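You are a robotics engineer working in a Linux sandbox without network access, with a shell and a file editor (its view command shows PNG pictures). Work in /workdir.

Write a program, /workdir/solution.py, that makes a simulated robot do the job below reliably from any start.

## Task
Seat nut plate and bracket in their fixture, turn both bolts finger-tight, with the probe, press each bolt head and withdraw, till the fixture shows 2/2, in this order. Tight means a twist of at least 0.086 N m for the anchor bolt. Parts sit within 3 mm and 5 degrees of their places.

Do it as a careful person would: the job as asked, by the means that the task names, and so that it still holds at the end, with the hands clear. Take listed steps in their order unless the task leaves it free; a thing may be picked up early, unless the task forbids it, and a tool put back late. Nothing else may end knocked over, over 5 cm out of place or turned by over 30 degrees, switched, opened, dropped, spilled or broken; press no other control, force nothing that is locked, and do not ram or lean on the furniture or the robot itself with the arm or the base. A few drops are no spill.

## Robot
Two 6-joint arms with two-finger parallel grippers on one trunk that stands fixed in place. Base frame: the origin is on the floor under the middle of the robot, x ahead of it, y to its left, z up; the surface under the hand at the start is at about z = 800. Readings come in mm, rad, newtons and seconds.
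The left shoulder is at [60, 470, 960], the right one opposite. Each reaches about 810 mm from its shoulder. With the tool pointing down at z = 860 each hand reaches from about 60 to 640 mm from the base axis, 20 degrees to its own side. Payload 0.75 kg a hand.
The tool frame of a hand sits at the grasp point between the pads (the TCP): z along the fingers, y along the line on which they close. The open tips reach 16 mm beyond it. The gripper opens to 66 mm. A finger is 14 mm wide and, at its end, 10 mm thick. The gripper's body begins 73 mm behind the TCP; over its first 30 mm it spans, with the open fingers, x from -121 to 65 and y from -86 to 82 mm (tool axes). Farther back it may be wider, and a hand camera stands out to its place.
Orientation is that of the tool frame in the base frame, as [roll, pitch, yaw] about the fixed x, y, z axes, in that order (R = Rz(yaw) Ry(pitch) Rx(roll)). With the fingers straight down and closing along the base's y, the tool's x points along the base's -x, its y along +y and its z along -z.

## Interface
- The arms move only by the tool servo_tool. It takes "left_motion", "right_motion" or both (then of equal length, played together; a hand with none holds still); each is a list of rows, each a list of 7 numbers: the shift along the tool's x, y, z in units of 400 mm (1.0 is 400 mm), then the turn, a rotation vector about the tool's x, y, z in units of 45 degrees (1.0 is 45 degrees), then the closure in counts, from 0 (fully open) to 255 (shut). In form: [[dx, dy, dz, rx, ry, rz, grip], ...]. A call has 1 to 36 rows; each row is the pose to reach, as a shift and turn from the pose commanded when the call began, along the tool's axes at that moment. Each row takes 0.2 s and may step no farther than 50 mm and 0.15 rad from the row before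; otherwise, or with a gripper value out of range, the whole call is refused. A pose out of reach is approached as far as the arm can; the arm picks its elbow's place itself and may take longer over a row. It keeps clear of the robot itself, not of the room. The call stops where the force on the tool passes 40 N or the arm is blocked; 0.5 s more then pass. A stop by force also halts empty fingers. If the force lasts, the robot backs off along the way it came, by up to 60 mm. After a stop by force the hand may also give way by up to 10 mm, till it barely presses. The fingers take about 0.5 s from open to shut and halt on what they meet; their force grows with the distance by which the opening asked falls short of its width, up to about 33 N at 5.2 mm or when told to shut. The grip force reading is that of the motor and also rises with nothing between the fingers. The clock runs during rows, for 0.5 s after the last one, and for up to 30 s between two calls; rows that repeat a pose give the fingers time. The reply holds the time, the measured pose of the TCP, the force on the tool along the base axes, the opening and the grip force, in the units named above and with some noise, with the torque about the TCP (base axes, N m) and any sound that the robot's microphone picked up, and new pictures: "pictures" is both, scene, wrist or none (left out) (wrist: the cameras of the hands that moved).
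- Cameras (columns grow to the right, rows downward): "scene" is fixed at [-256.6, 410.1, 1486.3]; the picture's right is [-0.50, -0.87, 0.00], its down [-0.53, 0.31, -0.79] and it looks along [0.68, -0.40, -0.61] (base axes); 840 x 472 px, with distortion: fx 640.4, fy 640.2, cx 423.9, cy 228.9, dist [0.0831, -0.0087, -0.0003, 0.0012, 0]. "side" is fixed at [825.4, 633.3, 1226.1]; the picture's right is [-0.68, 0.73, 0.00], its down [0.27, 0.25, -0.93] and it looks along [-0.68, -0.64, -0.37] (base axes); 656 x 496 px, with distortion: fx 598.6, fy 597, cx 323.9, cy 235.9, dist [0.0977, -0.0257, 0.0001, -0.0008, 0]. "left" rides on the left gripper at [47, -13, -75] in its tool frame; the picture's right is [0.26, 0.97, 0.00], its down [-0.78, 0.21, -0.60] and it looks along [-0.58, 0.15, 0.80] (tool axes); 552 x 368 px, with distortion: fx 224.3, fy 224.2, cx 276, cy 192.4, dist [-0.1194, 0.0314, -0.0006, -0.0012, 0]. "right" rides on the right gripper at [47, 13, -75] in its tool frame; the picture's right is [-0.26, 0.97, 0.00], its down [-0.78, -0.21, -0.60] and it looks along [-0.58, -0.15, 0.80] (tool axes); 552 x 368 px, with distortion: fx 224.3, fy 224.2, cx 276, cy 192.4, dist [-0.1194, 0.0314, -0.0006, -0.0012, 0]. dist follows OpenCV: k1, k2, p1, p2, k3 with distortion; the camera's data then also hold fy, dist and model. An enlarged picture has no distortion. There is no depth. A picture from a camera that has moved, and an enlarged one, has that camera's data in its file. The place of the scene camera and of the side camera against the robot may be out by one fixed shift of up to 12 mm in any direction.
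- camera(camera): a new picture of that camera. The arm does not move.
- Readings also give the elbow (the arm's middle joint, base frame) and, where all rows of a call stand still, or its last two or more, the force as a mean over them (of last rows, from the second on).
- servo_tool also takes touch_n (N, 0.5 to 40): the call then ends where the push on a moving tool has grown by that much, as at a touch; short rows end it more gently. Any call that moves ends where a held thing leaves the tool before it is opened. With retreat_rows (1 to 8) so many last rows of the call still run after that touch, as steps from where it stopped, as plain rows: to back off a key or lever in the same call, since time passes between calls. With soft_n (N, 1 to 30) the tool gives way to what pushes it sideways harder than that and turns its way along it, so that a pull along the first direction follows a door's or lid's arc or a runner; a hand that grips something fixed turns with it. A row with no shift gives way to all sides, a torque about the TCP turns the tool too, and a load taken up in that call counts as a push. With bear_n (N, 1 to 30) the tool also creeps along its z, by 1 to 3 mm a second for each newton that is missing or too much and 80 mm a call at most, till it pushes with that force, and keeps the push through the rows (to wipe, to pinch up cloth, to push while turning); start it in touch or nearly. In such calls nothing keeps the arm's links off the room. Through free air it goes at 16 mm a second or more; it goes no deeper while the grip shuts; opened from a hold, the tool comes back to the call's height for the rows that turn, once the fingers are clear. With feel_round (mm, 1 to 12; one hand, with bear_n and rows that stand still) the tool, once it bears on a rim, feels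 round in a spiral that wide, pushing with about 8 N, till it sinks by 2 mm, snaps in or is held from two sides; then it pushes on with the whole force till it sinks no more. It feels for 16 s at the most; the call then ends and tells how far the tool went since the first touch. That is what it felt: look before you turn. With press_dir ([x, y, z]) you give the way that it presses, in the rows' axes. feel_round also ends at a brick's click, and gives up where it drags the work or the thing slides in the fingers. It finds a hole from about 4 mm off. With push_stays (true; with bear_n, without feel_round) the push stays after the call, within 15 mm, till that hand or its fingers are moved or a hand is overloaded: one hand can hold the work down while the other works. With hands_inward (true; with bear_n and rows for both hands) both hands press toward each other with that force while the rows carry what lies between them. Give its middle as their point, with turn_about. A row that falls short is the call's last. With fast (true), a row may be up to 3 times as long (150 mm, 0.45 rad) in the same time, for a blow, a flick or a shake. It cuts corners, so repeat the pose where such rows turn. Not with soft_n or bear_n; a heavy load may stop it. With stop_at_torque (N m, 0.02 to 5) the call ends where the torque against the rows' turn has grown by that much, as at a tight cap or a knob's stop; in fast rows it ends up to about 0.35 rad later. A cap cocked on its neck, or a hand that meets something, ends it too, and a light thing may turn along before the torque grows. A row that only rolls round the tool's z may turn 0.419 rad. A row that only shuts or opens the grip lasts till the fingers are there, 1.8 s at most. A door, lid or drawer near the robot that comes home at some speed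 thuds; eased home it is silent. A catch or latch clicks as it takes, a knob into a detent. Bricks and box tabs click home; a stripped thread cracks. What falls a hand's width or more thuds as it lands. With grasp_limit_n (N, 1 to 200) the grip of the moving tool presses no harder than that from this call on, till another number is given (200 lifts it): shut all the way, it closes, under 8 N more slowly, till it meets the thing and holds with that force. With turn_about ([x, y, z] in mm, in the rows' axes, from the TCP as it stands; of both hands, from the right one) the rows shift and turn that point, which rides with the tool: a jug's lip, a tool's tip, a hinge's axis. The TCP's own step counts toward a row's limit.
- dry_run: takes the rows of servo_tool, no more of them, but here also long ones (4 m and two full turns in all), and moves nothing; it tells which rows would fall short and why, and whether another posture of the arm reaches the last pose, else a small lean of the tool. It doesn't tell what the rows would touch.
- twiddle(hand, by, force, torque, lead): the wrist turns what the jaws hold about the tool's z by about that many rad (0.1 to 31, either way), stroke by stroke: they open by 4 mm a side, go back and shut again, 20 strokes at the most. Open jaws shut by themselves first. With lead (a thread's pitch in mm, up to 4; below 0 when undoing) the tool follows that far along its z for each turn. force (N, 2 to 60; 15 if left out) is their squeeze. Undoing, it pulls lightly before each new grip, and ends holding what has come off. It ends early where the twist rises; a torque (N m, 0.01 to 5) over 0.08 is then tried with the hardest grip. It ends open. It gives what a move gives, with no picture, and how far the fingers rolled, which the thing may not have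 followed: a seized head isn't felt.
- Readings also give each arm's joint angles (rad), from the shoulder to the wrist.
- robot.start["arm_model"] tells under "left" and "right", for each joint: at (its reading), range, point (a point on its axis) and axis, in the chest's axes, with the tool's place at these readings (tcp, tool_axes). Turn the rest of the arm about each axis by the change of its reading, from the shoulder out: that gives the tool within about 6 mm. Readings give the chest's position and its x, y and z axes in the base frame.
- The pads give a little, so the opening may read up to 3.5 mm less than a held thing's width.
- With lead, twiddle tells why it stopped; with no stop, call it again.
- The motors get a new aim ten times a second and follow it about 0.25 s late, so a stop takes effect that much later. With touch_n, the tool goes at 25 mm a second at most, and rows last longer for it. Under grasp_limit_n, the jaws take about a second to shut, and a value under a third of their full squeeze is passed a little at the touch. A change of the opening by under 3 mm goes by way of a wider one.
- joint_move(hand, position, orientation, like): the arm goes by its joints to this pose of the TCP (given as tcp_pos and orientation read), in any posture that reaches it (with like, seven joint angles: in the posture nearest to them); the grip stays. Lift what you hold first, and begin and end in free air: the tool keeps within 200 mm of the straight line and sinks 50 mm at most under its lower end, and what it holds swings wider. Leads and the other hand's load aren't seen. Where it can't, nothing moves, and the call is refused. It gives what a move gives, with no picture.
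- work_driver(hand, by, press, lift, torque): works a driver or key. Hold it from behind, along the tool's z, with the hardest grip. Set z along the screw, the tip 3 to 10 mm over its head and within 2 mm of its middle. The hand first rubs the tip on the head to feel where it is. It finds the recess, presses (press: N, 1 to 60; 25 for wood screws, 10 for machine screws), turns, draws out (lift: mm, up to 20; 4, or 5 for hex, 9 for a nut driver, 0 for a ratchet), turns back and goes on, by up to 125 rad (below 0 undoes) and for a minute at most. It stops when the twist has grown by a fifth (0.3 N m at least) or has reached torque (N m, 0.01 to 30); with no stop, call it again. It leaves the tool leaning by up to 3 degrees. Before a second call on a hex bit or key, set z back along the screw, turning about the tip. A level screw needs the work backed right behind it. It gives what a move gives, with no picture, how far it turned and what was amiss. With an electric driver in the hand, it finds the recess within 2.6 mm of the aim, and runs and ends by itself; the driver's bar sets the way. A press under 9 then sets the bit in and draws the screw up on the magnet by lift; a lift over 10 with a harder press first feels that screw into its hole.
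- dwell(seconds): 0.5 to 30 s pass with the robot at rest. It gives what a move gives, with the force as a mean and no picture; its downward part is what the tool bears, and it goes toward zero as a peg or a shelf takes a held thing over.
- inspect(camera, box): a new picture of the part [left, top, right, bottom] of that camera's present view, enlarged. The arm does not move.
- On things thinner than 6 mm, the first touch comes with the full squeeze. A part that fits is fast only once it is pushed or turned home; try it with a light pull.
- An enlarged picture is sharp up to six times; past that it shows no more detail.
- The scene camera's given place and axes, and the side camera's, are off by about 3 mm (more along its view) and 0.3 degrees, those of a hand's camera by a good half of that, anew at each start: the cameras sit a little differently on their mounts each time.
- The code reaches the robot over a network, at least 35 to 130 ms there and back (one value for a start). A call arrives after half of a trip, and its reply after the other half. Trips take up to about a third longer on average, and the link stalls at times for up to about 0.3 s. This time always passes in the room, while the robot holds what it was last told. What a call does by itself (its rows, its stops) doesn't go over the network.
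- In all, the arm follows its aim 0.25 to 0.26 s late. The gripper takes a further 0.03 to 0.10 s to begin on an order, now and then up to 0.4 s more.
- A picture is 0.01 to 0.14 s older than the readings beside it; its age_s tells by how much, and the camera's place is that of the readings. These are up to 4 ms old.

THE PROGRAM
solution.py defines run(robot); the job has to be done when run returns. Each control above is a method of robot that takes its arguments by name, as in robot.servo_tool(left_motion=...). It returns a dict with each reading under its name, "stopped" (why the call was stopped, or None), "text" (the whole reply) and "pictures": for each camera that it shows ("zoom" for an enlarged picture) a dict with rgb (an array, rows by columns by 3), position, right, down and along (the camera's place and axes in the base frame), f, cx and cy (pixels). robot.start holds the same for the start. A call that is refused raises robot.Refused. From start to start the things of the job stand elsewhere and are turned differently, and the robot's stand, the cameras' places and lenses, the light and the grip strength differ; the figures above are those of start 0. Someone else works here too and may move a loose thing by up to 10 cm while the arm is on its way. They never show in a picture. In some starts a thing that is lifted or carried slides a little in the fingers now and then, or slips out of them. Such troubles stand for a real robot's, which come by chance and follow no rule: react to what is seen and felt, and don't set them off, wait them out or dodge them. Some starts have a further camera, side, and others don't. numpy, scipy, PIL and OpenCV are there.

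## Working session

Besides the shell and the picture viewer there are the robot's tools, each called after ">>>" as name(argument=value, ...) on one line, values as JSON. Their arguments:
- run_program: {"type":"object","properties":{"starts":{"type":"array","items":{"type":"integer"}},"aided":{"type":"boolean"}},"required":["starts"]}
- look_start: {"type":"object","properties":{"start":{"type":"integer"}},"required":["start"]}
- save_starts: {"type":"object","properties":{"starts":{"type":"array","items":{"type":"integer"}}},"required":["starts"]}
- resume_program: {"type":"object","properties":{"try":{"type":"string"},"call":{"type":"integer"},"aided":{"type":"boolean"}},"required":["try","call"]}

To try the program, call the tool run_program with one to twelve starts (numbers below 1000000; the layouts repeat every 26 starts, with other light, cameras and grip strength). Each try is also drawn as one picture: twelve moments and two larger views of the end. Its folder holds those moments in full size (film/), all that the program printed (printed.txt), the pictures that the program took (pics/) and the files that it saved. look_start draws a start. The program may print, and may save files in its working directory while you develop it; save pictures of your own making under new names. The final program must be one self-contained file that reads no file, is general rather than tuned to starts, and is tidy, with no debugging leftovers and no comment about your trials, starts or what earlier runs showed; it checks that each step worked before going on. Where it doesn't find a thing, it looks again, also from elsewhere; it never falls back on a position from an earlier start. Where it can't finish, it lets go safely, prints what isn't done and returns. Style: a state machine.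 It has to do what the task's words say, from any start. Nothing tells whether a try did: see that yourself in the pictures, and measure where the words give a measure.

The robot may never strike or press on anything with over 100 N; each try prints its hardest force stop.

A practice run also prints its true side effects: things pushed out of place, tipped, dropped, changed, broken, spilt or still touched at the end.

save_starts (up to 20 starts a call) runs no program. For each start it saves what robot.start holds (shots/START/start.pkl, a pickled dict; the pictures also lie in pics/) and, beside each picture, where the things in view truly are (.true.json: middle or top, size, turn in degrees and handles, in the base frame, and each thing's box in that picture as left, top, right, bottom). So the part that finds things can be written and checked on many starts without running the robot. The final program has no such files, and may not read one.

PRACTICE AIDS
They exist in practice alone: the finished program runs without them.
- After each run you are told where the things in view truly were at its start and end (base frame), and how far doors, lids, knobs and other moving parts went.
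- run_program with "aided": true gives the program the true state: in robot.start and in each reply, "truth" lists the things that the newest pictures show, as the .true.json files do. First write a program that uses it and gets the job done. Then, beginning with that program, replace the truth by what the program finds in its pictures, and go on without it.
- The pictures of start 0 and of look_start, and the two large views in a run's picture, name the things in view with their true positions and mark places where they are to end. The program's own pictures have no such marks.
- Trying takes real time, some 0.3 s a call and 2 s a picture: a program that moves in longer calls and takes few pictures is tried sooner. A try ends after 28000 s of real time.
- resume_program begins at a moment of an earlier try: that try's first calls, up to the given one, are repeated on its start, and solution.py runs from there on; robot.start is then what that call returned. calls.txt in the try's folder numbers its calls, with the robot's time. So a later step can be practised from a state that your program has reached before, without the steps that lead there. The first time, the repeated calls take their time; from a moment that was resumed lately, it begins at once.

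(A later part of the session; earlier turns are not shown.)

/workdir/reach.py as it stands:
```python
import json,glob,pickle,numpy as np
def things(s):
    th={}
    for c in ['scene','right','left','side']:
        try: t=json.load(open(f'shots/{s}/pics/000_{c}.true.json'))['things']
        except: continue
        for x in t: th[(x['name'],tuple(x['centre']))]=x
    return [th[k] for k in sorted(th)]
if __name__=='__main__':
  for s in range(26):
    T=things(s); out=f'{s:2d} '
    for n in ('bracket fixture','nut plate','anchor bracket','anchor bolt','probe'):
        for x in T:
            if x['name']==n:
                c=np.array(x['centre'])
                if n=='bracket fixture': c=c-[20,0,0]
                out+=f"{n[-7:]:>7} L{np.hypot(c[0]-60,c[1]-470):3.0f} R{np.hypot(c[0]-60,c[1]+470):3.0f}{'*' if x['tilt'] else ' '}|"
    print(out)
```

```bash
cd /workdir; for s in 60 65; do echo == $s; grep -B16 -A3 "SETBACK the fingers missed" runs/036_start$s/log.txt | sed -e 's/ sd \[.*//' -e 's/np.float64//g' | cut -c1-170 | tr -s ' '; done; echo; grep -E "LEG|LOCATED.*bolt" runs/036_start57/log.txt runs/036_start60/log.txt | grep bolt | cut -c10-170
```

```text
== 60
 535 fit bracket sup 0.75 seen 0.89 [ 0.59 -0.07 -0.5 -0.23 -0.18 -0.23]
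 536 fit bolt sup 0.63 seen 0.90 [-0.6 3.74 0.57 6.54 -0.39 -0.12]
HOLE first bolt [ 0.28 0.69 14.12] 0.3190871410559271 ([340.0, 170.0, 827.0], -165.0, 0)
STATE start_bolt 536 43 min
HOLE second bolt [ -26.25 -283.63 -2.17] 0.16283843129943446 ([311.0, -172.0, 813.0], 66.0, 0)
LEG second bolt right cost 5.1 w 16 at [-2. 4. 37.] lean 32/32 1.6s
 537 gap asked 32.0 got 32.3
 540 fit bolt sup 0.71 seen 1.00 [-1.78 -0.17 3.12 -1.92 -2.24 0.19]
 542 fit bolt sup 0.72 seen 1.00 [ 0.03 -0.37 0.5 -1.65 -2. -0.11]
 545 settle 3 [ 3.59 -2.28 -6.67 0.08 0.15 0.22] -> [0.31 0.96 1.03 0.77 0.1 0.32] z 853.1 F [-2.9 -7.4 3.9]
 547 settle 1 [-0.29 -0.85 -0.5 -0.11 0.1 -0.23] -> [ 0.16 -0.19 0.27 0.06 0.04 -0.22] z 836.9 F [-0.5 1.9 4.4]
 548 fit bolt sup 0.72 seen 1.00 [ 0.47 -0.82 0.22 -1.87 -2.23 -0.1 ]
 549 settle 1 [-0.17 -0.85 0.88 0.09 -0.01 -0.14] -> [ 0.5 0.56 0.54 0.4 0.02 -0.11] z 836.7 F [ 1.5 -0.4 3. ]
 550 TRUTHNEW anchor bolt [413.0, -246.0, 810.0] -82.0 66
 550 gap asked 0.0 got 0.2
 551 gap asked 32.0 got 31.9
SETBACK the fingers missed the second bolt
STATE start_bolt 551 44 min
 552 gap asked 27.3 got 27.4
 553 gap asked 35.9 got 35.9
== 65
 247 gap asked 25.9 got 25.8
 250 EXAM first bolt 1 here [0.62, 0.62, 0.62, 0.37] both -0.21 
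 252 EXAM first bolt 2 here [0.6, 0.58, 0.56, 0.34] both 0.59 [418.3 372.8 812.1] tilt 62.1
 252 fit bolt sup 0.60 seen 1.00 [-1.09 0.03 -0.26 0.07 -0.1 -0.99]
LOCATED first bolt [417.9 372.7 812.1] tilt 62.2 TRUE ([425.0, 371.0, 809.0], -179.0, 66) 4 calls 37s
LEG first bolt left cost 4.0 w 16 at [ 4. -1. 38.] lean 32/30 0.5s
 253 gap asked 32.0 got 31.8
 255 fit bolt sup 0.59 seen 1.00 [ 1.32 -2.11 -0.06 1.03 -0.01 2.02]
 257 fit bolt sup 0.59 seen 1.00 [0.06 0.14 0.14 0.43 0.05 0.65]
 258 settle 1 [ 0.66 5.77 -6.37 0.11 0.22 0.56] -> [ 0.8 -0.47 0.39 -0.44 -0.54 -0.17] z 843.3 F [-1. -1.1 3.7]
 263 settle 4 [-0.1 1.2 -1.28 -0.11 -0.09 -0.23] -> [ 0.39 0.14 -0.16 -0.63 -0.5 -0.19] z 827.0 F [-12.2 8.5 1.7]
 264 fit bolt sup 0.62 seen 1.00 [ 0.3 0.17 -0.1 0.03 -0. -0. ]
 265 settle 1 [ 0.3 1.45 0.32 -0.64 -0.28 -0.04] -> [-0.02 -0.3 -0.3 -0.65 -0.41 -0.15] z 827.1 F [-8.8 5.7 2.1]
 266 TRUTHNEW anchor bolt [464.0, 449.0, 809.0] 63.0 65
 266 gap asked 0.0 got 0.1
 267 gap asked 32.0 got 32.0
SETBACK the fingers missed the first bolt
STATE start_bolt 267 30 min
 268 gap asked 36.0 got 35.9
 272 gap asked 66.0 got 66.1

start57/log.txt:LOCATED first bolt [ 359.3 -208.4  812.9] tilt 0.0 TRUE ([363.0, -206.0, 813.0], -82.0, 0) 7 calls 232s
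start57/log.txt:LOCATED second bolt [ 252.2 -192.6  811.3] tilt 62.0 TRUE ([255.0, -188.0, 809.0], 82.0, 66) 31 calls 477s
start57/log.txt:LEG second bolt right cost 4.9  w 16 at [-6.  2. 37.] lean 24/37 0.5s
start57/log.txt:LEG first bolt right cost 0.3  w 16 at [-1. -0. 36.] lean 8/8 0.9s
start60/log.txt:LOCATED first bolt [345.9 -23.6 812.7] tilt 0.0 TRUE ([347.0, -28.0, 813.0], 18.0, 0) 4 calls 101s
start60/log.txt:LOCATED second bolt [ 309.6 -169.9  812.7] tilt 0.0 TRUE ([311.0, -172.0, 813.0], 66.0, 0) 5 calls 154s
start60/log.txt:LEG first bolt left cost 2.4  w 16 at [-1.  2. 38.] lean 16/16 1.1s
start60/log.txt:LEG second bolt right cost 5.1  w 16 at [-2.  4. 37.] lean 32/32 1.6s
start60/log.txt:LOCATED second bolt [ 408.9 -244.3  811.2] tilt 64.2 TRUE ([413.0, -246.0, 810.0], -82.0, 66) 24 calls 158s
start60/log.txt:LEG second bolt right cost 5.7  w 16 at [-6. -1. 37.] lean 24/40 0.1s
```

```bash
cd /workdir; for s in 56 65; do echo == $s; grep -B12 -A3 -E "SETBACK.*(left the hand|held thing left)" runs/036_start$s/log.txt | sed -e 's/ sd \[.*//' -e 's/np.float64//g' | cut -c1-150 | tr -s ' '; done; cat plantest.py
```

```text
== 56
 359 fit plate sup 0.84 seen 0.73 [ 0.1 1.21 -1.14 0.45 -0.08 -0.03]
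LOCATED nut plate [348.8 92.8 816.3] tilt 3.6 TRUE ([340.0, 89.0, 819.0], 90.0, 0) 10 calls 59s
SITS nut plate 4.547822514805706 [-0.37 1.39 -2.65 1.07 3.58 0.15]
LEG nut plate left cost 2.1 w 23.8 at [-0. 0. 23.] lean 3/1 1.1s
 360 gap asked 39.8 got 39.3
 363 fit plate sup 0.82 seen 0.76 [-0.68 -1.69 0.78 -1.06 0.25 -0.34]
 365 fit plate sup 0.78 seen 1.00 [ 0.01 -0.34 -0.01 -0.73 0.15 -0.05]
 366 settle 1 [-1.45 0.02 -6.99 -0.8 0.22 0.28] -> [-0.25 -0.64 0.26 -0.4 0.46 0.27] z 852.0 F [ 2.2 -3.7 4.3]
 372 settle 5 [-0.6 -1.7 -1.19 -0.38 0.13 0.39] -> [-0.23 -0.14 -0.68 0.06 -0.05 0.17] z 833.0 F [-8.2 9. 2.4]
 373 fit plate sup 0.80 seen 1.00 [ 0.53 -0.38 0.01 -0.6 -0.1 -0.13]
 375 settle 2 [-0.1 -1.14 -0.5 -0.41 -0.17 0.14] -> [-0.19 0.48 -0.53 -0.4 -0.25 0.08] z 832.8 F [-3.3 4.4 1.1]
 376 gap asked 0.0 got 23.7
SETBACK the nut plate has left the hand
STATE seat_plate 377 32 min
 378 servo_tool TEXT ['stopped in row 2 (left hand): the held thing left the tool; the commanded pose is now the measured one']
SETBACK the left arm stopped in row 2 (left hand): the held thing left the tool; the commanded pose is now the measured one
STATE seat_plate 378 32 min
 379 gap asked 0.0 got 0.0
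 382 gap asked 66.0 got 65.9
== 65
 77 settle 1 [-0.99 -0.5 -6.93 -0.21 -0.36 0.18] -> [-0.38 -0.98 0.33 -0.26 -0.49 0.17] z 840.7 F [ 3.2 -0.7 6.4]
 82 settle 4 [-0.08 1.17 -1.19 0. -0.23 -0.01] -> [ 0.1 0.56 0.43 0.27 -0.36 0.16] z 821.4 F [-12.4 2.8 1.4]
 83 fit plate sup 0.69 seen 1.00 [ 0.44 -0.41 0.26 -0.35 -0.42 -0.31]
 86 settle 3 [ 0.1 1.38 0.95 0.15 -0.52 -0.03] -> [-0.59 0.48 -0.02 0.47 -0.57 0.16] z 821.6 F [-4.4 2. 2.7]
 87 gap asked 0.0 got 23.3
 88 TRUTHNEW nut plate [414.0, 304.0, 822.0] 72.0 0
 89 fit plate sup 0.70 seen 0.77 [ 1.22 1.21 0.78 0.21 -0.01 -0.16]
 SWING nut plate 0.70 -> 0.73 [ 1.32 1.28 0.93 0.15 -0.67 -0.04]
 89 fit plate sup 0.70 seen 0.76 [ 1.23 1.25 0.85 0.23 -0.13 -0.14]
 ENDFOR nut plate [-18. -0. 12.] hold [-0.1 -2.1 21.4] tilt 0.1
 90 TRUTHNEW nut plate [422.0, 166.0, 807.0] 90.0 0
 90 servo_tool TEXT ['stopped in row 17 (left hand): the held thing left the tool; the commanded pose is now the measured one']
SETBACK the left arm stopped in row 17 (left hand): the held thing left the tool; the commanded pose is now the measured one
STATE seat_plate 90 17 min
 91 gap asked 0.0 got 0.0
 94 gap asked 66.0 got 66.1
import pickle,time,sys
from tools import src
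from reach import things
exec(src(*'abcdefghij'))
np.set_printoptions(linewidth=200,suppress=True,precision=0)
class R: pass
def world(s):
    r=R(); r.start=pickle.load(open(f'shots/{s}/start.pkl','rb')); be=Belief(); b=Bench(be); arms=[Arm(r,k,be) for k in('left','right')]
    bolts=iter(b.bolts)
    for x in sorted(things(s),key=lambda x:x['name']!='bracket fixture'):
        t={'bracket fixture':b.fixture,'nut plate':b.plate,'anchor bracket':b.bracket,'probe':b.probe,'bolt block':b.block}.get(x['name']) or (next(bolts,None) if x['name']=='anchor bolt' else None)
        if t:
            tilt=x.get('tilt',0)*DEG if t.shape in STANCES else 0
            if t is b.probe and tilt>.3: tilt=0; x['centre']=[569,-320,0]
            if 'yaw' not in x: x['yaw']=0
            b.set_down(t,resting(t.shape,*x['centre'][:2],(x['yaw']+90)*DEG,tilt if tilt>.5 else 0)@turn(Z*s*1.3*(t.shape in STANCES)),1,1)
    b.set_down(b.holder,b.fixture.pose@shift(57.5,-190,0),1,.3)
    for t in b.things: t.examined=True
    return b,Planner(b,arms)
if __name__=='__main__':
  for s in map(int,sys.argv[1:]):
    b,P=world(s); F=b.fixture.pose; out=[]; t0=time.time()
    for t,rel in ((b.plate,shift(NEST_X,0,DECK)),(b.bracket,shift(BRACKET_X,0,REST)),(b.bolts[0],shift(NEST_X,30,REST-2)),(b.bolts[1],shift(NEST_X,-30,REST-2)),(b.probe,shift(NEST_X,0,38))):
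        if not t.found: out.append(t.name+' unseen'); continue
        o={'nut plate':'N','bracket':'B','probe':'P'}.get(t.name,'b')+':'
        goals,extra=turned_copies(t.shape,F@rel),0.0
        if t is b.bracket: H=np.arange(7,15.1,1.); goals=np.array([shift(0,0,h)@F@rel for h in H]); extra=((H-7)/5)**2+2*np.maximum(H-13,0)
        for k in range(5):
            try: leg=P.next_leg(t,goals,extra)
            except Setback: o+=' NONE'; break
            ln=lambda T:np.degrees(np.arccos(np.clip(-T[2,2],-1,1)))
            o+=' %s%s%.0f(%d/%d w%d)'%('' if leg.thing is t else '['+leg.thing.name[:5]+']',leg.arm.side[0],leg.cost,round(ln(leg.thing.pose@leg.grasp.hold)),round(ln(leg.goal@leg.grasp.hold)),leg.grasp.width)
            if leg.interim: o+='>%d@%d,%d'%(round(tilt_of(leg.goal)/DEG),*(leg.goal[:2,3]-F[:2,3]))
            leg.thing.local=leg.goal
            if not leg.interim: break
        if t is b.bracket: o+='h%.0f g%.0f'%(t.local[2,3]-800-REST,carry(leg.grasp.hold,(0,0,12.2))[2] if leg.arm else 0); t.local=F@rel
        b.loose.remove(t)
        if t.shape is BOLT:
            c,a,att,r=P.turning(t); o+=' T%.0f'%c+('' if a is None else '%s %.0f %.1f'%(a.side[0],ln(att),r[1]-r[0]))
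        out.append(o)
    print(s,'%.0fs'%(time.time()-t0),' | '.join(out),flush=True)
```

```bash
cd /workdir; cp -r src src_036; cat src/a_geometry.py | sed -n 1,87p; sed -n 60,113p src/b_shapes.py; cat ed.py mk.py
```

```text
import collections
import contextlib
import itertools

import cv2
import numpy as np
from scipy.spatial import ConvexHull
from scipy.spatial.transform import Rotation

DEG = np.pi / 180
X, Y, Z = np.eye(3)


# ---------------------------------------------------------------- geometry (mm, rad, 4 x 4 poses)

def shift(*xyz):
    pose = np.eye(4)
    pose[:3, 3] = np.ravel(xyz)
    return pose


def turn(vector):
    pose = np.eye(4)
    pose[:3, :3] = cv2.Rodrigues(np.asarray(vector, float))[0]
    return pose


def frame(origin, x, y, z):
    pose = shift(origin)
    pose[:3, :3] = np.column_stack([x, y, z])
    return pose


def inverse(pose):
    back = np.eye(4)
    back[:3, :3] = pose[:3, :3].T
    back[:3, 3] = -pose[:3, :3].T @ pose[:3, 3]
    return back


def carry(pose, points):
    return np.asarray(points, float) @ pose[:3, :3].T + pose[:3, 3]


def unit(v):
    return v / np.maximum(np.linalg.norm(v, axis=-1, keepdims=True), 1e-9)


def length(v):
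    return float(np.linalg.norm(v))


def rotation_vector(pose):
    return Rotation.from_matrix(pose[:3, :3]).as_rotvec()


def nudged(pose, twist):
    """The pose, shifted by twist[:3] and turned about its own origin by twist[3:], both in the outer axes."""
    moved = turn(twist[3:]) @ pose
    moved[:3, 3] = pose[:3, 3] + twist[:3]
    return moved


def twist_between(start, end):
    return np.r_[end[:3, 3] - start[:3, 3], rotation_vector(end @ inverse(start))]


def cross_matrix(v):
    return np.array([[0, -v[2], v[1]], [v[2], 0, -v[0]], [-v[1], v[0], 0]])


def lever(arm):
    """Maps a twist about one point to the same motion about a point that lies `arm` from it."""
    matrix = np.eye(6)
    matrix[:3, 3:] = -cross_matrix(arm)
    return matrix


def spread(mm, degrees, axes=np.eye(4)):
    """The covariance of a twist, from its standard deviations along and about the axes of a pose."""
    sigma = np.r_[np.broadcast_to(mm, 3), np.broadcast_to(degrees, 3) * DEG]
    scaled = np.kron(np.eye(2), axes[:3, :3]) * sigma
    return scaled @ scaled.T


def wrapped(angle, period=2 * np.pi):
    return (angle + period / 2) % period - period / 2


def rounded(half_x, half_y, radius):
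    arc = np.linspace(0, np.pi / 2, 4)
    return [(sx * (half_x - radius + radius * np.cos(a)), sy * (half_y - radius + radius * np.sin(a)))
            for sx in (-1, 1) for sy in (-1, 1) for a in arc]


class Shape:
    """A rigid thing, with samples along its edges. It looks the same after each `period` about its z; 0: at any turn.

    A coloured one has a tint: weights for red, green and blue that tell it from grey.
    """

    def __init__(self, solids, step, period=2 * np.pi, tint=None):
        self.solids = [solid for solid in solids if not solid.mark]
        self.corners = np.vstack([solid.corners for solid in self.solids])
        self.low, self.high = self.corners.min(axis=0), self.corners.max(axis=0)
        self.middle, self.radius = (self.low + self.high) / 2, length(self.high - self.low) / 2
        self.period, self.tint, self.grain = period, tint, float(np.clip(self.radius / 35, 0.6, 2))
        kept = []
        for solid in solids:
            rows = solid.edge_samples(step)
            point, first, second = rows[:, :3], rows[:, 6:9], rows[:, 9:12]
            others = [other for other in self.solids if other is not solid]
            if solid.mark:
                rows = rows[~self.covers(others, point + 0.3 * (first + second))]
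            elif others:
                a, b, both = (self.covers(others, point + 0.2 * v) for v in (first - second, second - first, first + second))
                rows = rows[~((a | b) & ~both | a & b)]
            kept.append(rows)
        self.edges = np.vstack(kept)
        self.cloud = self.edges[np.unique(np.round(self.edges[:, :3] / 7), axis=0, return_index=True)[1], :3]

    @staticmethod
    def covers(solids, points):
        return np.any([solid.distance(points) < 0 for solid in solids], axis=0)

    def hides(self, eye, points, margin=-0.15):
        return np.any([solid.hides(eye, points, margin) for solid in self.solids], axis=0)

    def distance(self, points):
        return np.min([solid.distance(points) for solid in self.solids], axis=0)

    def visible_edges(self, eye):
        """Points, tangents, outward directions, lengths and darkness of the edges that face the eye."""
        edges = self.edges
        sight = eye - edges[:, :3]
        first, second = (edges[:, 6:9] * sight).sum(axis=1) > 0, (edges[:, 9:12] * sight).sum(axis=1) > 0
        outline = first != second
        keep = outline | first & second & (edges[:, 13] > 0)
        keep[keep] = ~self.hides(eye, edges[keep, :3])
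        edges = edges[keep]
        return edges[:, :3], edges[:, 3:6], edges[:, 6:9] + edges[:, 9:12], edges[:, 12], edges[:, 14] * outline[keep]
def edit(p,*pairs):
    p='src/'+p if not p.startswith(('src/','prog','test','plan')) else p
    s=open(p).read()
    for a,b in pairs:
        assert s.count(a)==1,(p,s.count(a),a)
        s=s.replace(a,b)
    open(p,'w').write(s)
import sys
from tools import src
names=sys.argv[1] if len(sys.argv)>1 else ''
open('solution.py','w').write(src(*names)+''.join('\n'+open(f).read() for f in sys.argv[2:]))
```

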